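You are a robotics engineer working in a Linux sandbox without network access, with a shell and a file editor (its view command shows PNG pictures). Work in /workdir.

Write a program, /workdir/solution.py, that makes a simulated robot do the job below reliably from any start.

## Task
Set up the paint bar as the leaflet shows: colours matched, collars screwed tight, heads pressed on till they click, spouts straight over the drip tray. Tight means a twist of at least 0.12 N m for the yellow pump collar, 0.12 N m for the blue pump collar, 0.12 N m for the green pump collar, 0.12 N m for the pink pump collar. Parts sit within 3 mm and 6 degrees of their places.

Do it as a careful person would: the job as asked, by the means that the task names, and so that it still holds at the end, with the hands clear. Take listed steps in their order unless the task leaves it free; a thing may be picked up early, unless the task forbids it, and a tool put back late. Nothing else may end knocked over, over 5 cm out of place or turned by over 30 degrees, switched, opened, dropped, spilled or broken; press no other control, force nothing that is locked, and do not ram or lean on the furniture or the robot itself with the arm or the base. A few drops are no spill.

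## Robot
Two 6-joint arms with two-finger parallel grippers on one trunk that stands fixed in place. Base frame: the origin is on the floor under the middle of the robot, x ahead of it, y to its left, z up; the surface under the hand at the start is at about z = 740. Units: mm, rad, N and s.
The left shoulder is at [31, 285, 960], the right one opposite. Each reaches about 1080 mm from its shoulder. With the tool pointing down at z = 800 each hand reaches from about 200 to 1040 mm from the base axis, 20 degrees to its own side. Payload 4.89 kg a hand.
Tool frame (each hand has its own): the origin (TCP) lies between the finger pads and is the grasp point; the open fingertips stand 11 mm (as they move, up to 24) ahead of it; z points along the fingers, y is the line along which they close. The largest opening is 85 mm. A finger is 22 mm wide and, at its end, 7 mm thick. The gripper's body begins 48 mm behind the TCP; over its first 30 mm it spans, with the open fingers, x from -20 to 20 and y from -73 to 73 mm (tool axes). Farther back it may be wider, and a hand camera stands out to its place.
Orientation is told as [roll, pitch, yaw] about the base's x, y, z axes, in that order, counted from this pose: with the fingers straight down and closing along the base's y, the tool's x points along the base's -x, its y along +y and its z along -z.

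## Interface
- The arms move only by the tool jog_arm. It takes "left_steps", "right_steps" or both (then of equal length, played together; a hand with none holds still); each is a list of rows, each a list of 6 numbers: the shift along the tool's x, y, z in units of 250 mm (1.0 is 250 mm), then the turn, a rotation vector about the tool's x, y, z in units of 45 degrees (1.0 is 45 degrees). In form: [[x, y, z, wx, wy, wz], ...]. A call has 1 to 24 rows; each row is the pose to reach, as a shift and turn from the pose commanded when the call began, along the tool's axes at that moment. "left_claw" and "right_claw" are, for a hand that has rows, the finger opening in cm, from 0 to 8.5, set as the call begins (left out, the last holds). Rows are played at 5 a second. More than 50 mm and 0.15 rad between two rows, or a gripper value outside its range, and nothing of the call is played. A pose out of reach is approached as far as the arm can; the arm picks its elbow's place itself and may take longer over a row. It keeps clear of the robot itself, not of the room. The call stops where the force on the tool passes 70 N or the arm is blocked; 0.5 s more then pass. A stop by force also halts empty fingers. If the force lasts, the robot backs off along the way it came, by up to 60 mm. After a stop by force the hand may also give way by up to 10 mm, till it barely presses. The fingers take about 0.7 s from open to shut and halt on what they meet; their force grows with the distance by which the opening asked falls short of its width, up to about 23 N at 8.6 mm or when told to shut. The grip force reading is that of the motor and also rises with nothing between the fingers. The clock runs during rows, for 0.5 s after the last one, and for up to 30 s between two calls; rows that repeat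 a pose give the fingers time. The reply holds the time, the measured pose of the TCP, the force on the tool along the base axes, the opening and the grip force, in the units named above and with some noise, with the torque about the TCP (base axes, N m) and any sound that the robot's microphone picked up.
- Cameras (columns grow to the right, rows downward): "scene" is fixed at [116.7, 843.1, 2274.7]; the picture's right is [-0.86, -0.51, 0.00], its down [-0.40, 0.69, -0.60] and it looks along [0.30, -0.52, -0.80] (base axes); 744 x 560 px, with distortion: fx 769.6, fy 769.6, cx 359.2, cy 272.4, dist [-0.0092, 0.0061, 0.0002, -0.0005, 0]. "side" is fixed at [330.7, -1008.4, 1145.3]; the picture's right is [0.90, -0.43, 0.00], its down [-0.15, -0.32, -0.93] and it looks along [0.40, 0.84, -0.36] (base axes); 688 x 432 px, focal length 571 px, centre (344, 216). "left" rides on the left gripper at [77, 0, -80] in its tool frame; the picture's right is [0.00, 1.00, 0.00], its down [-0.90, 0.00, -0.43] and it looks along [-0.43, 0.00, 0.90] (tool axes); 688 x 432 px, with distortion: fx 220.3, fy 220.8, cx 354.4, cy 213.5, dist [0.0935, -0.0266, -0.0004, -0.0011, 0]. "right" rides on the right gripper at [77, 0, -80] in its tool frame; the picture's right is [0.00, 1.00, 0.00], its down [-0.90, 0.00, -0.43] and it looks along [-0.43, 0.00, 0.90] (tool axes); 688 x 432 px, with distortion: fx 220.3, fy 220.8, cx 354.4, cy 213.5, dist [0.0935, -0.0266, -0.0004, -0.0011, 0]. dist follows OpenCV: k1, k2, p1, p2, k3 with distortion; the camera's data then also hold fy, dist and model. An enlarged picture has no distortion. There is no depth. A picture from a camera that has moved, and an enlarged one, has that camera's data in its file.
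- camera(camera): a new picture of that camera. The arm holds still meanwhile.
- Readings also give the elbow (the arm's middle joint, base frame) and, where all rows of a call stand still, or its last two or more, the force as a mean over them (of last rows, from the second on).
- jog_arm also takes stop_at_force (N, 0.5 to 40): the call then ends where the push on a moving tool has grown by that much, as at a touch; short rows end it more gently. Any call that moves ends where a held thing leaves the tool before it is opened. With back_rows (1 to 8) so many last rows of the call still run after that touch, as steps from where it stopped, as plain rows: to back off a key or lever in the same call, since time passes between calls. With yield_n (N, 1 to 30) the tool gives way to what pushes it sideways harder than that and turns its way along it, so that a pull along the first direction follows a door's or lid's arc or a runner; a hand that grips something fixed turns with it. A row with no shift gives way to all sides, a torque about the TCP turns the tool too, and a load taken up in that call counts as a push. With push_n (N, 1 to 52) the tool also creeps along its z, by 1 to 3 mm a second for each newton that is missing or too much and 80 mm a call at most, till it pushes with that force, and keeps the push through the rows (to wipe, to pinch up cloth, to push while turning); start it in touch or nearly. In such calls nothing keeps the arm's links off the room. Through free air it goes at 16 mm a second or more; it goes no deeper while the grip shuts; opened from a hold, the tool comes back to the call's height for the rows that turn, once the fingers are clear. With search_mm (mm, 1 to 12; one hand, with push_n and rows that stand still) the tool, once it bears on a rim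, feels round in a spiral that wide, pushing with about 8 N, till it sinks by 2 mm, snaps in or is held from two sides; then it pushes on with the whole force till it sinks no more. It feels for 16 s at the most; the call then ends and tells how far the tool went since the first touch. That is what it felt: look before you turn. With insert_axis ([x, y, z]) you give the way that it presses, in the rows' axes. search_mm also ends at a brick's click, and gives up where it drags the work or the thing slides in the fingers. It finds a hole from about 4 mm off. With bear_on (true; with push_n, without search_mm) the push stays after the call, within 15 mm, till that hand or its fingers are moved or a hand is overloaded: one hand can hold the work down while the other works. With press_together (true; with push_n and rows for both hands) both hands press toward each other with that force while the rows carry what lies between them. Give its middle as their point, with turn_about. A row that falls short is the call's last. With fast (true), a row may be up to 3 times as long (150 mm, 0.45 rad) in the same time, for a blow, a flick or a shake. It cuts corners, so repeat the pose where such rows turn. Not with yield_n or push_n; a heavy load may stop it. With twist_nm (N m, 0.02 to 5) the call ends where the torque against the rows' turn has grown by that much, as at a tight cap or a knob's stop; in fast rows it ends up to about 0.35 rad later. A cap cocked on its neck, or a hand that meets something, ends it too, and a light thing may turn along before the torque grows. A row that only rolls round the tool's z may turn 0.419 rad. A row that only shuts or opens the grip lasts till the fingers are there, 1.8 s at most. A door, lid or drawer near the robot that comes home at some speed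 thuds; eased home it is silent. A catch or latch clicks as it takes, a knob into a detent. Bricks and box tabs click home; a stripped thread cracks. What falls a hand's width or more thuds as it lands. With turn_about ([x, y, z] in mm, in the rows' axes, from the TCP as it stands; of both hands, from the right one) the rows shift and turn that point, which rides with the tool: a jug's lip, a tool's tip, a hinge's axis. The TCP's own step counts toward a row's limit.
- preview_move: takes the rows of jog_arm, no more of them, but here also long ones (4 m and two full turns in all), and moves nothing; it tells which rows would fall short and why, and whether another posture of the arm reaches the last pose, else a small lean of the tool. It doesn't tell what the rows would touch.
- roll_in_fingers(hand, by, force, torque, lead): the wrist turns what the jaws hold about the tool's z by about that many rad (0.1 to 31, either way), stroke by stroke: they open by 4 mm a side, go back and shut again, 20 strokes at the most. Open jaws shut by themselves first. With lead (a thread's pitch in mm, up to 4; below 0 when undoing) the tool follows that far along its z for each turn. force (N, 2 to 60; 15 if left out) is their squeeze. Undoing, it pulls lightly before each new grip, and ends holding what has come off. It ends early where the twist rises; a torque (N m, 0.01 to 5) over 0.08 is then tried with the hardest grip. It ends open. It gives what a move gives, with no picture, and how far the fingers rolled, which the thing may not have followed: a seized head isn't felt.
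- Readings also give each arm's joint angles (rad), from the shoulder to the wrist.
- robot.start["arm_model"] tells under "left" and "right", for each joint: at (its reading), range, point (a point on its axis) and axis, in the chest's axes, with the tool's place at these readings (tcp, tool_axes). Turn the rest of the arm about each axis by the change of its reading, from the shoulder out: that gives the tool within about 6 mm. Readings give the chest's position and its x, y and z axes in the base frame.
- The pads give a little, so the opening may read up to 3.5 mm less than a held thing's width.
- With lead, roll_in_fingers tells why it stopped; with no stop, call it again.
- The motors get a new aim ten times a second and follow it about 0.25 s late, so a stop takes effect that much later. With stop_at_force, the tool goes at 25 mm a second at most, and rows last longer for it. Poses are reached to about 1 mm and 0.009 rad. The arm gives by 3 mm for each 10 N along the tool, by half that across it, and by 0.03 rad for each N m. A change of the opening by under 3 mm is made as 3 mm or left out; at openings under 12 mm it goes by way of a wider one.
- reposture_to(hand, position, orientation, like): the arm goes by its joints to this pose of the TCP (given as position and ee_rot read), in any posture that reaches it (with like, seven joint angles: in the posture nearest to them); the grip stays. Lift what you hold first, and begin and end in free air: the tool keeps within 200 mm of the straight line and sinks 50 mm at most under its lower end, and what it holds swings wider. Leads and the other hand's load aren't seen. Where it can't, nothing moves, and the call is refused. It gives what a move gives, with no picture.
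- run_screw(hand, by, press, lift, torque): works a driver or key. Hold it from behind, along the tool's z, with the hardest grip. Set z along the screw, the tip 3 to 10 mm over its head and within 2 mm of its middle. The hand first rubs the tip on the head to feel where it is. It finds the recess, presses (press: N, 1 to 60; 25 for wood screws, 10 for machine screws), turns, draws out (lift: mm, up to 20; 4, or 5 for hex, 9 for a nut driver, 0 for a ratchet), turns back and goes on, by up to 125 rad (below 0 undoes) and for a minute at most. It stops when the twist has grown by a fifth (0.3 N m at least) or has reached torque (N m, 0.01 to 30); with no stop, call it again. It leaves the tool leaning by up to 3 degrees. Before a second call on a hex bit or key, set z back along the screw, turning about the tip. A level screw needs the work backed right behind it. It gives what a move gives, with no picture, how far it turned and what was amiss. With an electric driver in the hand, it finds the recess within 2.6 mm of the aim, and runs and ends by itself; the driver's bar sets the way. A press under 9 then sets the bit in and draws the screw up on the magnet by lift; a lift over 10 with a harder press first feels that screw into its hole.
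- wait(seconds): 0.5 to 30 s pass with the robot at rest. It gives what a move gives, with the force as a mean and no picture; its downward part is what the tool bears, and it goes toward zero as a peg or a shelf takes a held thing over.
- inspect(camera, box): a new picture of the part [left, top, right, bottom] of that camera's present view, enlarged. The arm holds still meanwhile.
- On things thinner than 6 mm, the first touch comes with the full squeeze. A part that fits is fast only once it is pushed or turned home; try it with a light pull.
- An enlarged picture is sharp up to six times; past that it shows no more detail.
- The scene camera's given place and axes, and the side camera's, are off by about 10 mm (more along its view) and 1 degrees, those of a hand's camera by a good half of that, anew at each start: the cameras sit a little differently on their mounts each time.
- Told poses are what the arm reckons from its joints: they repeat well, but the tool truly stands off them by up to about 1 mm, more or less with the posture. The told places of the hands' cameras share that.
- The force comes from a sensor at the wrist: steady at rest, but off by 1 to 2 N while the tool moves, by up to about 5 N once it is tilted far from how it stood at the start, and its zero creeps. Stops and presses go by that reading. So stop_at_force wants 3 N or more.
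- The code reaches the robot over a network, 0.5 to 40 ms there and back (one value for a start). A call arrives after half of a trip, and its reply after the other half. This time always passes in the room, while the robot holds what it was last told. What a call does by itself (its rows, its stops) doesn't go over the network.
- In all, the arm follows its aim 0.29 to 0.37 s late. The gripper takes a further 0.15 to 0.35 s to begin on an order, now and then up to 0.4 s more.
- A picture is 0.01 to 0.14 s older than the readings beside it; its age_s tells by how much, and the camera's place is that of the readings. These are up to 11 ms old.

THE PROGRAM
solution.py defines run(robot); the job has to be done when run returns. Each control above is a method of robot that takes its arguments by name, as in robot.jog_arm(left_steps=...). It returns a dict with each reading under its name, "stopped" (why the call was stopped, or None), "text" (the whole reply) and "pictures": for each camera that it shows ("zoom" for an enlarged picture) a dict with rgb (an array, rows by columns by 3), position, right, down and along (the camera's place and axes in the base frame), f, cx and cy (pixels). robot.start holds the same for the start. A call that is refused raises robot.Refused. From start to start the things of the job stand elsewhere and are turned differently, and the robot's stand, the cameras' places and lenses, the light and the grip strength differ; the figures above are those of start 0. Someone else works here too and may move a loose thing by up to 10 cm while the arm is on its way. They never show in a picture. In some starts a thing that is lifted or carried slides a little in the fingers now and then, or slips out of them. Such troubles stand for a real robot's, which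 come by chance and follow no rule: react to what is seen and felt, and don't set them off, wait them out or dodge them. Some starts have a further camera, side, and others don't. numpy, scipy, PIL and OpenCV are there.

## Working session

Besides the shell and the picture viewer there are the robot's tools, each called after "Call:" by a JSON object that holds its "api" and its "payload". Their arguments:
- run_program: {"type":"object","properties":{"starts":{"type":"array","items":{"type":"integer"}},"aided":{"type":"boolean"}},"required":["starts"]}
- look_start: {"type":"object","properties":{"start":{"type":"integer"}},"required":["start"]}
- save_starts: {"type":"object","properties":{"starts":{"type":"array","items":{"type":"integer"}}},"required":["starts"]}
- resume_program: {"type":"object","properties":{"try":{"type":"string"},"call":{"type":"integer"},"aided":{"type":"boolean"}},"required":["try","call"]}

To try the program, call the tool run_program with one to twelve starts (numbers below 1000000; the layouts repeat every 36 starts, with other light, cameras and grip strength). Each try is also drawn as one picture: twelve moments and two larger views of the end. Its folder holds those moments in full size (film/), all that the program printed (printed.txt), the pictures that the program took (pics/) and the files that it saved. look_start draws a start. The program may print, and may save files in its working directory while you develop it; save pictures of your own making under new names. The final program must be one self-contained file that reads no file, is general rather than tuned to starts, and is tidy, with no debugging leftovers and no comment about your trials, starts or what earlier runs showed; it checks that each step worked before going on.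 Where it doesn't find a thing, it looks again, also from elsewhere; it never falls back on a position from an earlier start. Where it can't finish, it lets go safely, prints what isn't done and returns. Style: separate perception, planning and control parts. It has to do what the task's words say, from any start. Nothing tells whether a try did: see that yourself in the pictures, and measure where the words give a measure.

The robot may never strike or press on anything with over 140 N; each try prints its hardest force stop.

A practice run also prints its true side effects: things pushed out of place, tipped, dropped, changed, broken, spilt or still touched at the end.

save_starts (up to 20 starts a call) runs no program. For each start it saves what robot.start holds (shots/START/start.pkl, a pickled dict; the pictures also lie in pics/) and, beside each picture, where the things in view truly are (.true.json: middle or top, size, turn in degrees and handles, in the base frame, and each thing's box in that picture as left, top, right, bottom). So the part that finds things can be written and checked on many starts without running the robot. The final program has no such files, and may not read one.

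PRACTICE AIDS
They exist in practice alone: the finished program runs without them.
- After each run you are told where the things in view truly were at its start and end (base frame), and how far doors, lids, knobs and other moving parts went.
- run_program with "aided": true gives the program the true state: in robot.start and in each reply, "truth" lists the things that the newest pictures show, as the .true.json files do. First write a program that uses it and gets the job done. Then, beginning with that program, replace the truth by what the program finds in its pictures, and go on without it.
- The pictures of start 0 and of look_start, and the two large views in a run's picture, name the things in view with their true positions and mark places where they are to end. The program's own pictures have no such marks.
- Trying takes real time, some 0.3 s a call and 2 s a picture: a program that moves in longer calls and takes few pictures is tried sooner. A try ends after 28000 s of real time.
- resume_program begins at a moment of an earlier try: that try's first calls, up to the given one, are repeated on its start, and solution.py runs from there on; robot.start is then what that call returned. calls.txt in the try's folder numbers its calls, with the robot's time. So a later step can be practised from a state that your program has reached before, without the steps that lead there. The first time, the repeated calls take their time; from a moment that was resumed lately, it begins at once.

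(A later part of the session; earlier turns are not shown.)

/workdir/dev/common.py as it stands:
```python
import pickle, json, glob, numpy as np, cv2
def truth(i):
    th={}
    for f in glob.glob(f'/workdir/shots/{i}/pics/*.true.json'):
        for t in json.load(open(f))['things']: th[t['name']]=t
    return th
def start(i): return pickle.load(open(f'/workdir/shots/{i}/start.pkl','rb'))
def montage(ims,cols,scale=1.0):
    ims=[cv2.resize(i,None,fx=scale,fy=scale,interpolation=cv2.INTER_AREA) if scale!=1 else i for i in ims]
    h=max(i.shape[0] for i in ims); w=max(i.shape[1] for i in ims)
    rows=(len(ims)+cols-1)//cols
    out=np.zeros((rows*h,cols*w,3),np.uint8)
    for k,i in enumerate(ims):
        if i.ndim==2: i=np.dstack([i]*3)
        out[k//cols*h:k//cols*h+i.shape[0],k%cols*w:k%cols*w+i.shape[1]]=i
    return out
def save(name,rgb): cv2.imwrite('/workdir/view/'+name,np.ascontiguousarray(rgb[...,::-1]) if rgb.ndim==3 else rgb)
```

```bash
cd /workdir && sed -n 330,640p src/50_job.py; cat dev/hook.py; cat dev/tr.sh
```

```text
        return norm(offset[:2]) < 12 and (offset[2] <= FITTINGS[part.kind].entered
                                          or part.kind == "head" and self.hand.clicked)

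    def gauge(self, tray):
        """Rests the held tray on the stand's front lip, which levels it and tells how low it hangs."""
        scene, hand, held = self.scene, self.hand, self.load.held
        on_lip = frame(UP * FITTINGS["tray"].meeting - 10 * scene.stand.pose[:3, 0]) @ scene.nearest_place(tray)
        hand.go(shift(z=18) @ on_lip @ inv(held))
        if not hand.lower(26, 4.5, 2.5):
            raise Trouble("the tray is not felt on the stand")
        sag = (hand.tool @ held - on_lip)[2, 3]
        self.load = self.load._replace(held=inv(hand.tool) @ shift(z=-sag) @ hand.tool @ held)
        hand.go(shift(z=8) @ scene.nearest_place(tray) @ shift(z=FITTINGS["tray"].meeting) @ inv(self.load.held))

    def shuffle(self, tray):
        """Slides the held tray about in its recess under a light push, till both ends are down."""
        hand, across = self.hand, self.scene.stand.pose[:2, :2]
        middle = self.scene.nearest_place(tray) @ inv(self.load.held)
        for offset in ((2.5, 0), (-2.5, 0), (0, 3), (0, -3), (1, 6), (-1, -6), (-1, 9), (1, -9)):
            if not self.is_in(tray):
                step = across @ offset + (middle - hand.aim)[:2, 3]
                hand.go(shift(*step) @ hand.aim, 1.3, push_n=6, insert_axis=hand.downward)

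    def line_up(self, part):
        """Looks at the held part and its place, and brings it straight down till they nearly meet."""
        scene, hand, (meeting, entered, overview, _) = self.scene, self.hand, FITTINGS[part.kind]
        half_x, half_y = {"bottle": (62, 62), "tray": (50, 170)}.get(part.kind, (32, 32))
        surroundings = block((-half_x, half_x), (-half_y, half_y), (-12, 28))
        for _ in range(3):
            view = self.check_load(carry(scene.nearest_place(part), surroundings))
            self.check_stand(view)
            if part.kind == "head":
                scene.confirm(scene.base_of(part), view, UNMOVED)
            tool = scene.nearest_place(part) @ inv(self.load.held)
            room = np.min(clearance(hand.arm, shift(z=[entered]) @ tool, hand.gap, scene.others(part)))
            if room < -3 or hand.arm.spare(shift(z=meeting) @ tool) < 0:
                raise Trouble(f"the {part.name} has turned too far in the fingers")
            level = shift(z=max(hand.aim[2, 3] - tool[2, 3], meeting + 8)) @ tool
            if mismatch(part, part.pose, level @ self.load.held) < 20:
                break
            self.travel(shift(z=overview) @ tool)
        hand.go(level)
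        if part.kind == "tray":
            self.gauge(part)
            tool = scene.nearest_place(part) @ inv(self.load.held)
        if not hand.go(shift(z=meeting + 3) @ tool, 5, stop_at_force=6) and self.height_of(part) > meeting + 6:
            raise Trouble(f"the {part.name} met something on its way down")

    def insert(self, part):
        """Lowers the held part into what takes it."""
        hand, (meeting, _, overview, push) = self.hand, FITTINGS[part.kind]
        for attempt in range(3):
            self.line_up(part)
            hand.lower(meeting + 7, 4.5, 3)
            if self.height_of(part) > meeting - 2 and (attempt or part.kind != "pump"):
                hand.feel_in(9, 6 if part.kind == "pump" else 3 + 1.5 * attempt)
            if part.kind == "tray":
                self.shuffle(part)
            elif self.height_of(part) <= meeting - 2 and (part.kind == "head" or not self.is_in(part)):
                hand.lower(self.height_of(part) + 0.7 * push, push, 27 / push)
                if part.kind == "head" and not hand.clicked:
                    hand.send(np.zeros((8, 6)), push_n=HARD_PUSH, insert_axis=hand.downward)
            self.check_grip()
            if self.is_in(part):
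                return
            hand.go(shift(z=overview - self.height_of(part)) @ hand.aim)
        raise Trouble(f"the {part.name} does not go in")

    def check_seat(self, part):
        """Looks whether a part that has been let go stands at its place."""
        scene, tray = self.scene, part.kind == "tray"
        view = self.look_over(part) if tray else self.hand.look()
        scene.confirm(scene.stand, view)
        if not (scene.confirm(part, view, PUT_LEVEL if tray else JUST_PUT) and scene.note_seating(part)):
            self.missing.add(part)
            raise Moved(f"the {part.name} is not seen at its place")

    def seat(self, part, plan):
        """Carries a part to its place and leaves it there."""
        self.pick(part, plan)
        self.travel(shift(z=self.target(part).rise) @ plan.goal @ plan.grasp.tool)
        self.insert(part)
        if part.kind == "head" and self.hand.clicked:
            self.fastened.add(part)
        self.let_go()
        self.check_seat(part)

    # ---- screwing and pressing ---------------------------------------------------------

    def turn_collar(self, pump, gripping, degrees, torque, pushing):
        """One stroke: grips the collar, turns it and lets go; gives the highest torque that is certain."""
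        hand, centre = self.hand, pump.pose[:3, 3]
        upright = gripping[2, 2] < -0.999
        if not hand.go(frame(centre) @ gripping, 5, stop_at_force=8):
            raise Trouble(f"the fingers met something at the {pump.name}")
        slack = hand.twist_about(centre)
        hand.grip(0)
        if not 28 < hand.gap < 37:
            raise Trouble(f"the fingers missed the {pump.name}")
        guards, step = {}, 2.5
        if pushing:
            guards, step = {"push_n": 4, "insert_axis": hand.downward}, 15 if upright else 8
            hand.send(np.zeros((3, 6)), **guards)
        axis = (hand.aim @ inv(gripping))[:3, 3]
        before = hand.twist_about(axis) - slack
        free = hand.sweep(axis, degrees, step, THREAD_LEAD, twist_nm=torque, **guards)
        if not free and "torque" not in hand.reply["stopped"]:
            raise Trouble(f"the hand was stopped at the {pump.name}: {hand.reply['stopped']}")
        twist = hand.twist_about(axis) - slack if free else before - np.sign(degrees) * torque
        moved = twist_of(hand.tool @ inv(gripping))
        pump.pose = frame(np.r_[centre[:2], max(moved[2], self.scene.nearest_place(pump)[2, 3])])
        hand.grip(43)
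        back = np.sign(degrees) * np.degrees(moved[5])
        hand.sweep(axis, -np.sign(degrees) * ((back + 10) % 360 - 10), 23 if upright else 8)
        return abs(twist)

    def screw(self, pump):
        """Runs a pump's collar down its bottle's thread and tightens it."""
        scene = self.scene
        stroke = plan_stroke(pump, self.arms, scene.known, self.active)
        if stroke is None:
            raise Trouble(f"no hand can turn the {pump.name}")
        hand, gripping = self.use(stroke.arm), turn("z", stroke.start) @ stroke.grip
        self.travel(hand.arm.within_reach(frame(pump.pose[:3, 3]) @ gripping @ shift(z=-45), 1), 48)
        self.check_stand(hand.look())
        pump.pose = frame(np.r_[scene.nearest_place(pump)[:2, 3], pump.pose[2, 3]])
        hand.go(hand.arm.within_reach(shift(z=22) @ pump.pose @ gripping, -2))
        for _ in range(int(1500 / stroke.span) + 3):
            if self.turn_collar(pump, gripping, 15 - stroke.span, 0.1, True) > 0.07 \
                    and self.turn_collar(pump, gripping, -30, TIGHTENING, False) > TIGHT:
                break
        else:
            raise Trouble(f"the {pump.name} does not get tight")
        self.back_off()
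        self.check_seat(pump)
        if scene.misplacement(pump)[1] > 3:
            raise Moved(f"the {pump.name} is stuck above its seat")
        pump.pose = scene.nearest_place(pump)
        self.fastened.add(pump)

    def press(self, head):
        """Presses a head home with the shut fingertips."""
        arm, tool = plan_press(head, self.arms, self.scene.known, self.active)
        hand = self.use(arm)
        self.travel(shift(z=25) @ tool, 0)
        hand.go(shift(z=6) @ tool)
        if not hand.lower(22, 4, 2):
            raise Trouble(f"the fingertips missed the {head.name}")
        hand.send(np.zeros((8, 6)), push_n=HARD_PUSH, insert_axis=hand.downward)
        self.fastened.add(head)
        self.straightened.discard(head)
        self.back_off(45)
        hand.grip(60)
        head.pose = shift(z=-self.scene.misplacement(head)[1] / 2) @ head.pose
        self.check_seat(head)

    def straighten(self, head):
        """Pinches a head's spout, which lines it up with the pads, and turns it straight over the tray."""
        scene, place = self.scene, self.scene.nearest_place(head)
        head.pose = place @ frame(rotvec=UP * twist_of(inv(place) @ head.pose)[5])
        plan = plan_transfer(head, Target(place[None], 0, (), True), self.arms, scene.known, self.active,
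                             SPOUT_PINCHES)
        if plan is None:
            raise Trouble(f"no hand can turn the {head.name}")
        self.take(head, plan)
        askew = np.degrees(twist_of(scene.nearest_place(head) @ inv(self.hand.tool @ self.load.held))[5])
        if abs(askew) > 0.7 and not self.hand.sweep(head.pose[:3, 3], askew, 6, twist_nm=0.3):
            raise Trouble(f"the {head.name} does not turn")
        self.let_go()
        self.straightened.add(head)
        self.check_seat(head)

    # ---- the order of the work ---------------------------------------------------------

    def finishing(self, part):
        """What a seated part still needs: a method that does it, or None."""
        if part.kind == "pump" and part not in self.fastened:
            return self.screw
        if part.kind == "head":
            if part not in self.fastened or self.scene.misplacement(part)[1] > 3.5:
                return self.press
            if part not in self.straightened:
                return self.straighten
        return None

    def done(self, part):
        return part in self.scene.seated and part not in self.missing and not self.finishing(part)

    def next_step(self, parts):
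        """The part that is easiest to go on with, and a function that does its next step."""
        scene = self.scene
        if scene.stand in self.missing:
            return parts[0], partial(self.look_for, scene.stand)
        for part in parts:
            if part in self.missing:
                return part, partial(self.look_for, part)
        for part in parts:
            if part in scene.seated:
                return part, partial(self.finishing(part), part)
        blockers = {part: in_the_way(part, self.target(part), scene.known) for part in parts}
        for planner, action in ((plan_transfer, self.seat), (plan_relay, self.relay)):
            plans = [(planner(part, self.target(part), self.arms, scene.known, self.active), part)
                     for part in parts if not blockers[part]]
            plans = [entry for entry in plans if entry[0]]
            if plans:
                plan, part = min(plans, key=lambda entry: entry[0].cost)
                return part, partial(action, part, plan)
        return self.make_room(parts, sum(blockers.values(), []))

    def make_room(self, parts, blockers):
        """A step, and the body that it is for, after which one of these stuck parts may go on."""
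        scene = self.scene
        loose = [other for other in scene.known if other in scene.parts and other not in scene.seated]
        crowds = {part: beside(part, loose) for part in parts}
        for other in blockers + sum(crowds.values(), []):
            if other in loose and self.effort[other] < PATIENCE:
                if other in self.missing:
                    return other, partial(self.look_for, other)
                if plan := plan_relay(other, None, self.arms, scene.known, self.active):
                    return other, partial(self.relay, other, plan)
        for part in parts:
            light = [other for other in crowds[part] if other.kind in ("pump", "head")]
            firm = [other for other in scene.known if other not in light]
            if light and (plan := plan_relay(part, None, self.arms, firm, self.active)):
                return part, partial(self.relay, part, plan, light)
        for part in parts if scene.holder.pose is not None else ():
            if plan := plan_freeing(part, scene.holder, self.arms, scene.known):
                return part, partial(self.free, part, plan)
        return None, None

    def attempt(self, part, step):
        """Does one step for a part, and clears up if it fails."""
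        self.effort[part] += 0.3
        try:
            step()
        except Trouble as trouble:
            print(trouble)
            if isinstance(trouble, Lost):
                self.effort[part] += 3
            elif isinstance(trouble, Moved):
                del part.tried_grasps[-1:]
            else:
                self.effort[part] += 0.7
                self.recover(part)

    def do_all(self, parts):
        """Works at these parts till each is done or has failed too often."""
        scene = self.scene
        while True:
            left = [part for part in parts if not self.done(part) and self.effort[part] < PATIENCE
                    and (scene.base_of(part) is scene.stand or self.done(scene.base_of(part)))]
            part, step = self.next_step(left) if left else (None, None)
            if part is None:
                return
            self.attempt(part, step)

    def bring_forward(self):
        """Fetches small parts from behind the stand that would be out of reach once it is full."""
        scene, future = self.scene, self.scene.when_finished()
        for part in [*scene.pumps.values(), *scene.heads.values()]:
            if part in self.missing or part.pose[0, 3] < scene.stand.pose[0, 3]:
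                continue
            later, now = (plan_relay(part, None, self.arms, bodies, self.active) for bodies in (future, scene.known))
            if now and (not later or later.cost > now.cost + 6):
                self.attempt(part, partial(self.relay, part, now))

    def inspect(self):
        """Looks the whole bar over, and notes heads that are no longer as they were left."""
        scene, arm = self.scene, self.active or self.arms[0]
        tools = poses_round(arm, carry(scene.stand.pose, UP * 130)[0])
        for view in self.views_from(arm, tools, carry(scene.stand.pose, STAND.box * (1, 1, 4))):
            self.check_stand(view)
            for head in scene.heads.values():
                if head in scene.seated and not scene.confirm(head, view, SWIVELLED):
                    self.missing.add(head)
                elif head in scene.seated and scene.misplacement(head)[3] > 5:
                    self.straightened.discard(head)
            return

    def run(self):
        scene = self.scene
        self.survey()
        self.bring_forward()
        for _ in range(3):
            for parts in (scene.bottles.values(), scene.pumps.values(), [scene.tray], scene.heads.values()):
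                self.do_all(list(parts))
            self.inspect()
            if all(map(self.done, scene.parts)):
                break


def run(robot):
    job = Job(robot)
    for step in (job.run, job.return_holder, job.park):
        try:
            step()
        except Trouble as trouble:
            print(trouble)
    undone = [part.name for part in job.scene.parts if not job.done(part)]
    undone += ["putting the holder back"] * (job.holder_home is not None)
    print("Not done: " + ", ".join(undone) if undone else "The paint bar is set up.")


# ---------------- DEV HOOK ----------------
import pickle as _pk, time as _tm, traceback as _tb, functools as _ft, builtins as _bi
np.set_printoptions(precision=1,suppress=True,linewidth=200)
_F=open('trace.txt','w'); _LOG=[]; _S={'t':0,'n':0,'truth':{},'job':None,'depth':0,'t0':_tm.time()}
def _w(*a): _bi.print(f"{_S['t']:6.1f} #{_S['n']:3d}"+' '*_S['depth'],*a,file=_F,flush=True)
class _Abort(Exception): pass
def print(*a):
    _bi.print(f"[{_S['t']:.0f}s #{_S['n']}]",*a); _w('PRINT',*a); _S['p']=_S.get('p',0)+(1+2*('not to be seen' in str(a[0])))*('moved' not in str(a[0]))
    if (_S['p']>7 or _S['t']>1300) and 'done' not in str(a[0]) and 'set up' not in str(a[0]): raise _Abort()
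def _fmt(a):
    if isinstance(a,Body): return a.name
    if isinstance(a,Transfer):
        return f"<{a.arm.name} w{a.grasp.width:.0f}/{a.grasp.opening:.0f} c{a.cost:.1f} place-lean {angle_between((a.goal@a.grasp.tool)[:3,2],-UP):.0f} exit {a.exit[-1][:3,3]} goal {a.goal[:3,3]}>"
    if isinstance(a,np.ndarray) and a.shape==(4,4): t=twist_of(a); return f"{t[:3]}/{np.degrees(t[3:])}"
    if isinstance(a,(float,np.floating)): return f'{a:.2f}'
    if isinstance(a,(int,bool,np.bool_,type(None),str)): return str(a)
    return '.'
def _true(b):
    for n,t in _S['truth'].items():
        if (b.colour or '') in n and {'pump':'collar','stand':'bar stand'}.get(b.kind,b.kind) in n:
            c=carry(b.pose,np.array({'bottle':(0,0,49.5),'pump':(0,0,-25),'head':(23.5,0,10.2),'tray':(0,0,10),'stand':(0,0,18),'holder':(0,0,40)}.get(b.kind,(0,0,132))))[0]
            return f"est-true {c-t['centre']} true {t['centre']} yaw {t['yaw']} tilt {t['tilt']}"
    return ''
class _Proxy:
    def __init__(s,r): s._r=r; s.start=r.start; s.Refused=r.Refused; _S['truth'].update({t['name']:t for t in r.start.get('truth') or []})
    def __getattr__(s,name):
        def call(**k):
            r=getattr(s._r,name)(**k); _S['n']+=1; _S['t']=r.get('time',_S['t'])
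            _S['truth'].update({t['name']:t for t in r.get('truth') or []})
            if name=='jog_arm':
                h='left' if 'left_steps' in k else 'right'; rows=np.array(k[h+'_steps'])
                ex=[l for l in r['text'].split('\n') if not l.startswith(('left','right','chest','time'))]
                _w(' >',h[0],len(rows),{a:b for a,b in k.items() if 'steps' not in a and 'axis' not in a} or '',r[h+'_position'],np.degrees(r[h+'_ee_rot']),'F',r[h+'_ft_force'],'Tz',r[h+'_ft_torque'][2],'gap',r[h+'_finger_gap'],' | '.join(ex)[:150])
            return r
        return call
def _wrap(cls,name,after=None,quiet=False):
    f=getattr(cls,name)
    @_ft.wraps(f)
    def g(self,*a,**k):
        if not quiet: _w(name,*map(_fmt,a))
        _S['depth']+=1
        try: r=f(self,*a,**k)
        finally: _S['depth']-=1
        if after: after(self,r,*a)
        return r
    setattr(cls,name,g)
for _n in ('survey','look_for','pick','let_go','lay_down','relay','recover','line_up','insert','seat','screw','put_aside','set_down','withdraw','park','press','straighten','inspect','slide_holder','free','return_holder','bring_forward'):
    if hasattr(Job,_n): _wrap(Job,_n)
_ag=agreement
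def agreement(b,v,s): _S['q']=_ag(b,v,s); return _S['q']
_fd=find
def find(*a): r=_fd(*a); _S['q']=r[0]; return r
def _after(tag):
    return lambda s,r,b,*a:_w(tag,b.name,_fmt(r),f"q={_S.get('q',0):.2f}",*((_fmt(b.pose),_true(b)) if b.pose is not None else ()))
_wrap(Scene,'locate',_after('locate'),True); _wrap(Scene,'confirm',_after('confirm'),True)
_wrap(Scene,'in_hand',lambda s,r,b,v,held:_w('in_hand',b.name,f"q={_ag([b.at(v.tool@r)],[v],s.known):.2f}",*((_fmt(r@inv(held)),'d',r[:3,3]-held[:3,3],_true(b.at(v.tool@r))) if r is not None else ('LOST',))),True)
_wrap(Job,'turn_collar',lambda s,r,b,g,d,t,p:_w('stroke',d,'twist %.2f'%r,'z %.1f'%b.pose[2,3]),True)
_wrap(Scene,'note_seating',lambda s,r,b:_w('seating',b.name,r,np.array(s.misplacement(b))),True)
#,lambda s,r,b:_w('misplacement',b.name,np.array(r)),True)
_vi=View.__init__
def _view_init(self,camera,picture,tool,gap):
    _vi(self,camera,picture,tool,gap); j=_S['job']
    pic=dict(picture); pic['rgb']=cv2.imencode('.png',pic['rgb'])[1]
    _LOG.append(dict(n=_S['n'],hand='left' if j.hands[0].camera is camera else 'right',pic=pic,tool=tool,gap=gap,correction=camera.correction,gains=camera.gains,
        poses={b.name:b.pose for b in j.scene.known},truth=list(_S['truth'].values()),load=j.load and (j.load[0].name,j.load[2])))
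    _w('view',len(_LOG)-1,'zoom %.1f'%self.zoom)
View.__init__=_view_init
_ji=Job.__init__
def _job_init(self,robot): _ji(self,robot); _S['job']=self
Job.__init__=_job_init
_run=run
def run(robot):
    try: _run(_Proxy(robot))
    except _Abort: _bi.print('ABORT')
    except Exception: _bi.print(_tb.format_exc()[-900:]); _w(_tb.format_exc())
    finally:
        _pk.dump(_LOG,open('log.pkl','wb')); _bi.print('wall',round(_tm.time()-_S['t0']),'cpu',round(_tm.process_time()),'views',len(_LOG))
_nt=Scene.note_turned_over
def _nto(s,h,v):
    sc=[refine([h],st,spread_of(h.at(st)),[v],s.known,FINE)[0] for st in (h.pose,h.pose@TURNED_OVER)]
    _w('sideup',h.name,'est tilt %.0f'%angle_between(h.pose[:3,2],UP),'same %.2f over %.2f'%tuple(sc),_true(h)); return _nt(s,h,v)
Scene.note_turned_over=_nto
#!/bin/bash
# tr.sh run from-call to-call [grep -v pattern]
awk -v a=$2 -v b=$3 '{s=substr($0,9,4)+0; if(s>=a&&s<=b)print}' /workdir/runs/$1/trace.txt | sed -E 's/stopped in row/STOP/; s/\((left|right) hand\): the//; s/; the comm.*//; s/  +/ /g; s/\[ /[/g; s/(left|right)_claw/claw/; s/stop_at_force/saf/; s/force on the tool changed by as much as was asked/force/' | tr -d "'" | grep -v -E "${4:-^$}" | cut -c1-${W:-185}
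```

```bash
cd /workdir && cat runs/031_start1003/printed.txt | tail -20; W=220 dev/tr.sh 031_start1003 520 600 | head -120
```

```text
[795s #385] the tray did not come along
[910s #453] the right hand was stopped on its way: stopped in row 15 (right hand): the held thing left the tool; the commanded pose is now the measured one
[1098s #554] the pink head is gone
[1108s #560] the pink head is gone
[1118s #566] the pink head is gone
[1128s #572] the pink head is gone
[1138s #578] the pink head is gone
[1148s #584] the pink head is gone
ABORT
wall 1109 cpu 79 views 104
1034.1 #520 > r 12 {claw: 8.5} [475.3, 20.5, 987.4] [-0.1 -15. -0.1] F [0.0, -0.2, -0.8] Tz 0.0 gap 84.7 
1034.1 #521 view 80 zoom 1.0
1037.6 #522 > r 13 {claw: 8.5} [503.8, -12.7, 986.9] [-0.1 -14.7 80. ] F [-0.1, -0.2, 0.2] Tz -0.01 gap 84.7 
1037.6 #523 view 81 zoom 1.0
1037.6 #523 locate blue head True q=0.74 [509.6 20.5 740. ]/[-0. 0. 31.8] est-true [-0.5 -0.1 0.2] true [530.0, 33.0, 750.0] yaw 121.0 tilt 0
1037.6 #523 seating blue head False [381.1 -123.4 0. 148.2]
1037.6 #523 seat blue head <left w24/42 c4.0 place-lean 15 exit [0. 0. 49.] goal [890.6 -1.2 861.6]>
1037.6 #523 pick blue head <left w24/42 c4.0 place-lean 15 exit [0. 0. 49.] goal [890.6 -1.2 861.6]>
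1037.6 #523 park
1042.4 #524 > r 14 {claw: 8.5} [471.3, -489.7, 1090.8] [0. -9.8 0.1] F [-0.2, -0.1, -0.7] Tz 0.01 gap 84.7 
1047.1 #525 > l 20 {claw: 4.2} [516.8, 101.2, 865.9] [-3.5 -11. -128.4] F [-1.2, -0.2, -0.3] Tz 0.06 gap 42.0 
1048.6 #526 > l 4 {claw: 4.2} [525.4, 31.0, 825.8] [-0.2 -15.3 -148. ] F [-1.0, 0.2, -0.1] Tz 0.08 gap 42.0 
1048.6 #527 view 82 zoom 1.0
1048.6 #527 confirm blue head 0.85 q=0.85 [509. 20.5 740. ]/[-0. 0. 31.3] est-true [-0.9 -0.2 0.2] true [530.0, 33.0, 750.0] yaw 121.0 tilt 0
1048.6 #528 view 83 zoom 3.5
1048.6 #528 sideup blue head est tilt 0 same 0.90 over 0.76 est-true [-0.9 -0.2 0.2] true [530.0, 33.0, 750.0] yaw 121.0 tilt 0
1049.9 #529 > l 1 [521.2, 28.7, 806.3] [-0.1 -15.4 -148.4] F [-1.0, 0.2, -0.1] Tz 0.08 gap 42.0 
1052.2 #530 > l 8 {saf: 6} [512.8, 23.3, 768.1] [0.2 -14.9 -149. ] F [-0.9, -0.2, 0.4] Tz 0.08 gap 42.0 
1053.7 #531 > l 1 {claw: 0.0} [512.8, 23.4, 768.1] [0.2 -14.9 -149. ] F [-0.7, -0.2, 0.5] Tz 0.08 gap 24.0 
1055.4 #532 > l 5 [512.7, 23.5, 817.1] [0.2 -14.9 -149. ] F [-0.9, -0.3, -0.4] Tz 0.04 gap 24.0 
1060.1 #533 > l 20 [793.7, 4.3, 916.3] [3.6 -7.1 -37.7] F [-1.3, 0.1, 0.2] Tz -0.02 gap 24.0 
1062.0 #534 > l 6 [885.7, -0.6, 925.3] [0.3 -14.9 -0.2] F [-0.7, -0.5, -0.3] Tz -0.04 gap 24.0 
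1062.0 #534 insert blue head
1062.0 #534 line_up blue head
1062.0 #535 view 84 zoom 3.5
1062.0 #535 in_hand blue head q=0.72 [0.2 1. 0. ]/[0.3 -0.1 0.1] d [0.2 0.8 0. ] est-true [0.7 0.5 0.3] true [866.0, 0.0, 907.0] yaw -90.0 tilt 0
1062.0 #535 confirm stand 0.75 q=0.75 [858.3 -38.9 740.3]/[0.1 0.2 0.1] est-true [-0.7 1. 0.3] true [859.0, -40.0, 758.0] yaw -90.0 tilt 0
1062.0 #535 confirm blue pump 0.68 q=0.68 [890.3 0.1 843.3]/[0.1 0.2 0.1] est-true [-0.7 1.1 0.3] true [891.0, -1.0, 818.0] yaw -52.0 tilt 0
1068.2 #536 > l 1 [886.4, -1.1, 925.4] [0.4 -14.4 0.3] F [-1.0, -0.4, -0.4] Tz -0.04 gap 24.0 
1069.9 #537 > l 5 {saf: 6} [886.3, -1.2, 904.5] [0.4 -14.4 0.3] F [-1.2, -0.7, 0.1] Tz -0.01 gap 24.0 
1071.7 #538 > l 7 {saf: 4.5} [886.7, -1.1, 895.5] [0.4 -14.4 0.3] F [-1.2, -0.2, -0.8] Tz -0.04 gap 24.0 STOP 6 force
1074.0 #539 > l 8 {saf: 13.5} [886.9, -1.1, 889.6] [0.4 -14.8 0.3] F [-2.4, 1.1, 11.9] Tz -0.03 gap 24.0 heard: snap
1074.0 #539 let_go
1075.7 #540 > l 1 {claw: 3.6} [886.7, -1.0, 889.6] [0.4 -14.8 0.3] F [-0.7, 0.0, 0.0] Tz -0.03 gap 36.1 
1077.0 #541 > l 3 [871.1, -1.8, 939.2] [0.4 -14.8 0.3] F [-0.7, -0.2, 0.0] Tz -0.06 gap 36.1 
1078.1 #542 > l 2 [871.8, -2.1, 948.3] [0.4 -14.8 0.3] F [-1.3, -0.3, 0.1] Tz -0.05 gap 36.1 
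1078.1 #543 view 85 zoom 1.0
1078.1 #543 confirm stand 0.60 q=0.58 [857.8 -39.2 740.5]/[0.1 0.1 0.1] est-true [-1.2 0.8 0.5] true [859.0, -40.0, 758.0] yaw -90.0 tilt 0
1078.1 #543 confirm blue head 0.62 q=0.50 [890.9 0.3 861.7]/[1.3 0.7 -179.5] est-true [0.3 1. -0.4] true [867.0, -1.0, 872.0] yaw -89.0 tilt 1
1078.1 #543 seating blue head True [1.2 -0.3 0.9 0.4]
1078.1 #543 straighten blue head
1080.5 #544 > l 2 {claw: 4.3} [831.4, -0.7, 951.6] [0.4 -14.8 0.3] F [-1.2, -0.4, -0.1] Tz -0.03 gap 43.1 
1080.5 #545 view 86 zoom 1.0
1080.5 #545 confirm stand 0.63 q=0.63 [857.6 -39.1 740.6]/[0. 0.2 0. ] est-true [-1.3 0.9 0.6] true [859.0, -40.0, 758.0] yaw -90.0 tilt 0
1082.1 #546 > l 1 [837.0, -0.4, 932.6] [-0.1 -14.7 0.3] F [-1.0, 0.0, -0.2] Tz -0.05 gap 43.1 
1084.6 #547 > l 9 {saf: 6} [846.9, -0.7, 893.4] [-0.1 -14.7 0.3] F [-1.2, -0.4, 0.1] Tz -0.04 gap 43.1 
1086.1 #548 > l 1 {claw: 0.0} [846.8, -0.8, 893.5] [-0.2 -14.7 0.3] F [-0.9, -0.8, 0.1] Tz -0.05 gap 6.8 
1086.1 #548 let_go
1087.4 #549 > l 1 {claw: 1.5} [846.9, -0.3, 893.6] [-0.2 -14.7 0.3] F [-1.3, -0.6, -0.1] Tz -0.04 gap 14.7 
1088.7 #550 > l 3 [831.8, -0.3, 951.9] [-0.2 -14.7 0.3] F [-1.1, -0.2, -0.3] Tz -0.07 gap 14.7 
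1088.7 #551 view 87 zoom 1.0
1088.7 #551 confirm stand 0.64 q=0.65 [857.6 -39.3 740.7]/[-0. 0.2 -0.1] est-true [-1.3 0.7 0.7] true [859.0, -40.0, 758.0] yaw -90.0 tilt 0
1088.7 #551 confirm blue head 0.57 q=0.47 [890.2 -0.1 862.2]/[-0.4 0.3 -180. ] est-true [-0.3 0.8 0.5] true [867.0, -1.0, 872.0] yaw -90.0 tilt 1
1088.7 #551 seating blue head True [0.3 0.2 0.3 0.1]
1088.7 #551 relay pink head <right w71/82 c21.6 place-lean 12 exit [0. 0. 49.] goal [608.4 -19.9 740. ]>
1088.7 #551 pick pink head <right w71/82 c21.6 place-lean 12 exit [0. 0. 49.] goal [608.4 -19.9 740. ]>
1088.7 #551 park
1093.4 #552 > l 15 {claw: 8.5} [468.7, 488.3, 1092.0] [0. -10.1 -0.1] F [-0.6, -0.1, -0.1] Tz -0.03 gap 85.1 
1097.5 #553 > r 17 {claw: 8.2} [1001.4, -373.5, 821.7] [-0.1 -11.7 3.7] F [-0.5, -0.9, 0.1] Tz 0.05 gap 84.7 
1097.5 #554 view 88 zoom 1.0
1097.5 #554 confirm pink head 0.00 q=0.00 [1021.4 -349.6 740. ]/[0. 0. -86.5] est-true [-0.2 -0.1 0.2] true [1023.0, -373.0, 750.0] yaw 3.0 tilt 0
1097.5 #554 locate pink head False q=0.00 [1021.4 -349.6 740. ]/[0. 0. -86.5] est-true [-0.2 -0.1 0.2] true [1023.0, -373.0, 750.0] yaw 3.0 tilt 0
1097.5 #554 PRINT the pink head is gone
1097.5 #554 look_for pink head
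1099.5 #555 > r 5 {claw: 8.5} [988.5, -349.6, 978.4] [-0.1 -14.9 -0.2] F [0.2, -0.5, -0.8] Tz 0.03 gap 84.7 
1099.5 #556 view 89 zoom 1.0
1099.5 #556 confirm stand 0.59 q=0.59 [858.4 -39.2 740.8]/[-0.1 0.2 0. ] est-true [-0.5 0.8 0.8] true [859.0, -40.0, 758.0] yaw -90.0 tilt 0
1099.5 #556 confirm holder 0.78 q=0.78 [948.9 -375.1 739.5]/[0. 0. -0.] est-true [-0.1 -0.1 -0.5] true [949.0, -375.0, 780.0] yaw -90.0 tilt 0
1103.2 #557 > r 13 {claw: 8.5} [925.7, -385.7, 980.2] [0.1 -15. 80.1] F [0.1, -0.9, -0.4] Tz -0.02 gap 84.7 
1103.2 #558 view 90 zoom 1.0
1103.2 #558 locate pink head True q=0.81 [1021.9 -350.1 740. ]/[0. -0. -87.] est-true [0.1 -0.6 0.2] true [1023.0, -373.0, 750.0] yaw 3.0 tilt 0
1103.2 #558 seating pink head False [234.3 -121.9 0. 92.9]
1103.2 #558 relay pink head <right w71/82 c20.0 place-lean 12 exit [0. 0. 49.] goal [608.4 -19.9 740. ]>
1103.2 #558 pick pink head <right w71/82 c20.0 place-lean 12 exit [0. 0. 49.] goal [608.4 -19.9 740. ]>
1107.8 #559 > r 12 {claw: 8.2} [1002.2, -374.4, 822.6] [-0.1 -11.8 3.1] F [0.1, -0.7, -0.6] Tz 0.03 gap 84.7 
1107.8 #560 view 91 zoom 1.0
1107.8 #560 confirm pink head 0.00 q=0.00 [1021.9 -350.1 740. ]/[0. -0. -87.] est-true [0.1 -0.6 0.2] true [1023.0, -373.0, 750.0] yaw 3.0 tilt 0
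1107.8 #560 locate pink head False q=0.00 [1021.9 -350.1 740. ]/[0. -0. -87.] est-true [0.1 -0.6 0.2] true [1023.0, -373.0, 750.0] yaw 3.0 tilt 0
1107.8 #560 PRINT the pink head is gone
1107.8 #560 look_for pink head
1109.8 #561 > r 5 {claw: 8.5} [988.5, -350.0, 979.1] [-0.1 -14.9 0.2] F [0.0, -0.5, -1.1] Tz 0.02 gap 84.7 
1109.8 #562 view 92 zoom 1.0
1113.3 #563 > r 13 {claw: 8.5} [926.2, -385.9, 979.6] [-0.1 -14.9 79.9] F [0.5, -0.6, -0.4] Tz 0.02 gap 84.7 
1113.3 #564 view 93 zoom 1.0
1113.3 #564 locate pink head True q=0.81 [1021.8 -350.1 740. ]/[0. -0. -87.] est-true [0. -0.6 0.2] true [1023.0, -373.0, 750.0] yaw 3.0 tilt 0
1113.3 #564 seating pink head False [234.2 -121.9 0. 93. ]
1113.3 #564 relay pink head <right w71/82 c20.0 place-lean 12 exit [0. 0. 49.] goal [608.4 -19.9 740. ]>
1113.3 #564 pick pink head <right w71/82 c20.0 place-lean 12 exit [0. 0. 49.] goal [608.4 -19.9 740. ]>
1117.8 #565 > r 12 {claw: 8.2} [1002.2, -374.1, 823.7] [0. -12.1 3.2] F [-0.9, -0.2, -0.4] Tz 0.01 gap 84.7 
1117.8 #566 view 94 zoom 1.0
1117.8 #566 confirm pink head 0.00 q=0.00 [1021.8 -350.1 740. ]/[0. -0. -87.] est-true [0. -0.6 0.2] true [1023.0, -373.0, 750.0] yaw 3.0 tilt 0
1117.8 #566 locate pink head False q=0.00 [1021.8 -350.1 740. ]/[0. -0. -87.] est-true [0. -0.6 0.2] true [1023.0, -373.0, 750.0] yaw 3.0 tilt 0
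1117.8 #566 PRINT the pink head is gone
1117.8 #566 look_for pink head
1119.8 #567 > r 5 {claw: 8.5} [988.3, -350.2, 980.2] [0. -15. -0.1] F [-0.4, -0.3, -0.9] Tz -0.01 gap 84.7 
1119.8 #568 view 95 zoom 1.0
1123.2 #569 > r 13 {claw: 8.5} [926.4, -386.2, 979.7] [0. -15.2 79.9] F [0.6, -0.3, -0.4] Tz 0.01 gap 84.7 
1123.2 #570 view 96 zoom 1.0
1123.2 #570 locate pink head True q=0.84 [1021.7 -350.1 740. ]/[0. -0. -86.8] est-true [-0. -0.5 0.2] true [1023.0, -373.0, 750.0] yaw 3.0 tilt 0
1123.2 #570 seating pink head False [234.1 -122. 0. 93.2]
1123.2 #570 relay pink head <right w71/82 c20.1 place-lean 12 exit [0. 0. 49.] goal [608.4 -19.9 740. ]>
1123.2 #570 pick pink head <right w71/82 c20.1 place-lean 12 exit [0. 0. 49.] goal [608.4 -19.9 740. ]>
1127.7 #571 > r 12 {claw: 8.2} [1001.6, -374.3, 822.9] [-0.1 -12. 3.1] F [0.0, 0.2, -0.3] Tz 0.0 gap 84.7 
1127.7 #572 view 97 zoom 1.0
1127.7 #572 confirm pink head 0.00 q=0.00 [1021.7 -350.1 740. ]/[0. -0. -86.8] est-true [-0. -0.5 0.2] true [1023.0, -373.0, 750.0] yaw 3.0 tilt 0
1127.7 #572 locate pink head False q=0.00 [1021.7 -350.1 740. ]/[0. -0. -86.8] est-true [-0. -0.5 0.2] true [1023.0, -373.0, 750.0] yaw 3.0 tilt 0
1127.7 #572 PRINT the pink head is gone
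1127.7 #572 look_for pink head
1129.7 #573 > r 5 {claw: 8.5} [988.3, -350.2, 979.3] [0. -14.9 0.2] F [0.1, -0.8, -0.8] Tz 0.02 gap 84.7 
1129.7 #574 view 98 zoom 1.0
1133.2 #575 > r 13 {claw: 8.5} [926.0, -386.5, 980.0] [0. -15.1 79.9] F [-0.4, -0.1, -0.9] Tz -0.03 gap 84.7 
1133.2 #576 view 99 zoom 1.0
1133.2 #576 locate pink head True q=0.81 [1021.9 -350. 740. ]/[0. -0. -86.9] est-true [0.2 -0.5 0.2] true [1023.0, -373.0, 750.0] yaw 3.0 tilt 0
1133.2 #576 seating pink head False [234.2 -121.9 0. 93.1]
1133.2 #576 relay pink head <right w71/82 c20.1 place-lean 12 exit [0. 0. 49.] goal [608.4 -19.9 740. ]>
1133.2 #576 pick pink head <right w71/82 c20.1 place-lean 12 exit [0. 0. 49.] goal [608.4 -19.9 740. ]>
1137.9 #577 > r 12 {claw: 8.2} [1002.8, -374.3, 822.9] [0. -12.1 3.1] F [0.1, 0.1, -0.6] Tz -0.01 gap 84.7 
1137.9 #578 view 100 zoom 1.0
1137.9 #578 confirm pink head 0.00 q=0.00 [1021.9 -350. 740. ]/[0. -0. -86.9] est-true [0.2 -0.5 0.2] true [1023.0, -373.0, 750.0] yaw 3.0 tilt 0
1137.9 #578 locate pink head False q=0.00 [1021.9 -350. 740. ]/[0. -0. -86.9] est-true [0.2 -0.5 0.2] true [1023.0, -373.0, 750.0] yaw 3.0 tilt 0
```

```bash
cd /workdir && cat dev/lib.py; cat dev/pl2.py
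```

```text
import os; os.environ["OMP_NUM_THREADS"]="1"; os.environ["OPENBLAS_NUM_THREADS"]="1"
import sys,time; sys.path.insert(0,'/workdir/dev')
from common import *
for _f in sorted(glob.glob('/workdir/src/[0-9]*.py')): exec(compile(open(_f).read(),_f,'exec'))
np.set_printoptions(precision=2,suppress=True,linewidth=170)
PAL=np.array([(0,0,0),(0,0,0),(110,110,110),(255,255,255),(200,150,90),(90,40,20),(255,230,0),(30,80,255),(0,180,0),(255,110,180)],np.uint8)
def true_body(t):
    n=t['name']; c=np.array(t['centre'],float); yaw=t['yaw']; col=next((k for k in COLOURS if k in n),None)
    if 'holder' in n: return Body('holder',None,shift(c[0],c[1],TABLE)@turn('z',yaw+90))
    if 'stand' in n: return Body('stand',None,shift(c[0],c[1],TABLE)@turn('z',yaw+90))
    if 'tray' in n: return Body('tray',None,shift(c[0],c[1],c[2]-10)@turn('z',yaw+90))
    if 'bottle' in n: return Body('bottle',col,shift(*c)@turn('z',yaw)@turn('x',t['tilt'])@shift(z=-49.3))
    if 'collar' in n: return Body('pump',col,shift(*c)@turn('z',yaw)@turn('x',t['tilt'])@shift(z=25))
    if 'head' in n: return Body('head',col,shift(*c)@turn('z',yaw-90)@shift(-23.5,0,-10.2))
    if 'leaf' in n or 'card' in n: return Body('leaflet',None,shift(c[0],c[1],TABLE)@turn('z',yaw+90))
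def true_bodies(things):
    return {b.name:b for b in map(true_body,things) if b}
def load_views(path):
    L=pickle.load(open(path,'rb')); cams={}; V=[]; th={}
    for l in L:
        if l['hand'] not in cams: cams[l['hand']]=Camera(l['pic'])
        v=View(cams[l['hand']],l['pic'],l['tool'],l.get('gap',85)); v.hand=l['hand']; V.append(v)
        th.update({t['name']:t for t in l.get('truth') or []})
    return V,cams,th
def overlay(view,bodies,scenery=None,scale=1):
    im=cv2.resize(view.rgb,None,fx=scale,fy=scale,interpolation=cv2.INTER_CUBIC)
    for b in bodies:
        line=trace(view,b,[o for o in (scenery or bodies) if o.name!=b.name],True)
        if not len(line.points): continue
        off,w=find_edges(view,line,2.5); off[w==0]=np.nan
        for p,o,d in zip(line.pixels,off,line.depths):
            c=(0,0,255) if np.isnan(o) else (0,255,0) if abs(o)<max(1,.9*view.f/d) else (255,0,0)
            x,y=((p+.5)*scale-.5).round().astype(int); im[y:y+1+(scale>1),x:x+1+(scale>1)]=c
    return im
def true_scene(i):
    th=truth(i); B=true_bodies(th.values())
    if 'stand' not in B: B['stand']=Body('stand',None,shift(859,-40,TABLE))
    S=B['stand'].pose
    if 'holder' not in B: B['holder']=Body('holder',None,shift(949,-306,TABLE) if i==4 else S@shift(90,-335))
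    if 'leaflet' not in B: B['leaflet']=Body('leaflet',None,S@shift(315,-25,0))
    B['room']=Body('room',None,S)
    if i==14: B['green pump'].pose=B['green pump'].pose@shift(z=-50)@turn('x',180)
    return B
def level_pump(b):
    z=b.pose[:3,2]; y=unit(np.cross(UP,z)) if abs(z[2])<.999 else b.pose[:3,1]
    P=b.pose.copy(); P[:3,:3]=np.c_[np.cross(y,z),y,z]; b.pose=P
class Log:
    def __init__(s,run):
        s.L=pickle.load(open(f'/workdir/runs/{run}/log.pkl','rb')); s.cams={}
        for l in s.L:
            l['pic']['rgb']=cv2.imdecode(l['pic']['rgb'],1)
            if l['hand'] not in s.cams: s.cams[l['hand']]=Camera(l['pic'])
        s.final={l['hand']:l['correction'] for l in s.L}
    def view(s,i,final=True):
        l=s.L[i]; c=s.cams[l['hand']]; c.correction=s.final[l['hand']] if final else l['correction']
        return View(c,l['pic'],l['tool'],l['gap'])
    def scene(s,i):
        sc=Scene()
        for b in [sc.stand,sc.room,sc.leaflet,sc.holder]+sc.parts: b.pose=s.L[i]['poses'].get(b.name)
        sc.pockets={c:3-k for k,c in enumerate(COLOURS)}
        sc.by={b.name:b for b in [sc.stand,sc.room,sc.leaflet,sc.holder]+sc.parts}
        return sc
    def truth(s,i): return true_bodies(s.L[i]['truth'])
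def arms_of(i): s=start(i%36); return [Arm(h,s) for h in('left','right')]
def by_call(G,n): return [i for i,l in enumerate(G.L) if l['n']==n][0]
def show(G,n,names=None,est=False):
    i=by_call(G,n); v=G.view(i); T={b.name:b for b in G.scene(i).known} if est else G.truth(i)
    im=overlay(v,[b for k,b in T.items() if k!='room' and (names is None or k in names)],[b for k,b in T.items() if k!='room'])
    cv2.putText(im,str(n),(30,30),0,.7,(255,0,0),2); return im
COLS={'yellow':(200,180,0),'blue':(30,80,255),'green':(0,150,0),'pink':(255,80,160),None:(90,60,30)}
def topdown(bodies,extra=(),x0=400,x1=1200,y0=-650,y1=650,s=0.6,title=''):
    im=np.full((int((x1-x0)*s),int((y1-y0)*s),3),255,np.uint8)
    px=lambda P:np.c_[(y1-P[:,1])*s,(x1-P[:,0])*s].round().astype(np.int32)
    for b in bodies:
        if b.kind=='room': continue
        for p in b.shape.solids: cv2.polylines(im,[cv2.convexHull(px(carry(b.pose,p.corners)))],True,COLS[b.colour],1)
    for pose,shape in extra:
        for p in shape.solids: cv2.polylines(im,[cv2.convexHull(px(carry(pose,p.corners)))],True,(255,0,0),1)
    cv2.putText(im,str(title),(10,25),0,.7,(0,0,0),2)
    return im
# kinematic run of the whole job on true layouts
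exec(open('/workdir/dev/lib.py').read())
class FH:
    def __init__(s,arm): s.arm=arm; s.name=arm.name; s.aim=s.tool=parking(arm); s.gap=85
    def play(s,tools,gap=None,**k): s.aim=s.tool=tools[-1]; s.gap=s.gap if gap is None else gap; return True
    def go(s,tool,*a,**k):
        if s.arm.spare(tool)<-6: OUT.append('REACH')
        s.aim=s.tool=tool; return True
    def grip(s,g): s.gap=g
    def sweep(s,*a,**k): return True
def desc(p,b):
    pk=b.pose@p.grasp.tool; pl=p.goal@p.grasp.tool
    return f"{b.name} {p.arm.name[0]} w{p.grasp.width:.0f}/{p.grasp.opening:.0f} {angle_between(pk[:3,2],-UP):.0f}>{angle_between(pl[:3,2],-UP):.0f} c{p.cost:.0f}"
class Dry(Job):
    def __init__(s,i,edit=None):
        s.arms=arms_of(i); s.hands=[FH(a) for a in s.arms]; s.scene=sc=Scene(); s.hand=s.load=None; s.missing=set(); s.fastened=set(); s.straightened=set()
        s.effort=dict.fromkeys(sc.parts+[sc.holder],0.); B=true_scene(i); sc.pockets={c:3-k for k,c in enumerate(COLOURS)}; s.holder_home=None
        for b in [sc.stand,sc.room,sc.leaflet,sc.holder]+sc.parts:
            if b.name in B: sc.put(b,B[b.name].pose)
            else: OUT.append('no '+b.name); s.missing.add(b)
    def survey(s): pass
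    def inspect(s): pass
    def look_for(s,b):
        if b.pose is None: raise Lost('lost '+b.name)
        s.missing.discard(b)
    def take(s,b,p):
        s.use(p.arm); s.travel(b.pose@p.grasp.tool@BACKING[-1],p.grasp.opening); s.hand.go(b.pose@p.grasp.tool); s.hand.gap=p.grasp.width
        if p.grasp.opening in (43,27) and p.cost>8: OUT.append('spout '+desc(p,b))
        s.load=Load(b,p.grasp,inv(p.grasp.tool))
    def check_grip(s): pass
    def check_seat(s,b): pass
    def check_load(s,p): pass
    def recover(s,b): s.load=None
    def lay_down(s,pose):
        s.travel(s.hand.arm.within_reach(shift(z=50)@pose@inv(s.load.held),0)); s.hand.go(pose@inv(s.load.held)); b=s.load.body; s.let_go()
        if b.kind=='head':
            yaw=np.degrees(np.arctan2(pose[1,0],pose[0,0])); base=shift(*pose[:2,3],TABLE)@turn('z',yaw)
            side=FALLEN['head'][int(pose[2,1]<0)]; yaw-=np.degrees(np.arctan2(side[1,0],side[0,0]))
            b.pose=base if pose[2,2]>.7 else shift(*pose[:2,3],TABLE)@turn('z',yaw)@side if pose[2,2]>-.7 else pose; OUT[-1]+=' t%.0f'%angle_between(pose[:3,2],UP)
    def slide_holder(s,p):
        h=s.scene.holder; P0=h.pose; OUT.append('slide '+desc(p,h)+str(twist_of(p.goal)[[0,1,5]]-twist_of(P0)[[0,1,5]])); s.pick(h,p); s.hand.go(shift(z=-3)@s.hand.aim); s.let_go()
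        for b in s.scene.parts:
            if distances(b.pose[None,:3,3]*(1,1,0)+UP*(TABLE+4),[h.at(P0)],1)[0]<0: b.pose=h.pose@inv(P0)@b.pose
    def relay(s,b,p,l=()): OUT.append('relay '+'BRUSH '*bool(l)+desc(p,b)); Job.relay(s,b,p,l)
    def seat(s,b,p):
        if p.cost>11: OUT.append(desc(p,b))
        s.pick(b,p); s.travel(shift(z=s.target(b).rise)@p.goal@p.grasp.tool); s.hand.go(p.goal@p.grasp.tool); s.let_go(); s.scene.note_seating(b)
        if b.kind=='head': s.fastened.add(b); plan_press(b,s.arms,s.scene.known)
    def screw(s,b):
        st=plan_stroke(b,s.arms,s.scene.known,s.active)
        if not st: raise Lost('NOSTROKE')
        if st.span<300: OUT.append(f'stroke {b.colour} {st.span}/{angle_between(st.grip[:3,2],-UP):.0f}')
        h=s.use(st.arm); g=turn('z',st.start)@st.grip
        s.travel(h.arm.within_reach(frame(b.pose[:3,3])@g@shift(z=-45),1),48); b.pose=s.scene.nearest_place(b); h.go(frame(b.pose[:3,3])@g); h.gap=43; s.back_off(); s.fastened.add(b)
_pr=print
def print(*a): OUT.append('!'+str(a[0]))
if __name__=='__main__':
  for i in map(int,sys.argv[1:]) if sys.argv[1:] else range(36):
    OUT=[]; t0=time.time(); j=Dry(i); j.run(); j.return_holder(); j.park()
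    _pr(i,f'{time.time()-t0:.0f}s','; '.join(OUT),*['UNDONE '+p.name for p in j.scene.parts if not j.done(p)],flush=True)
```

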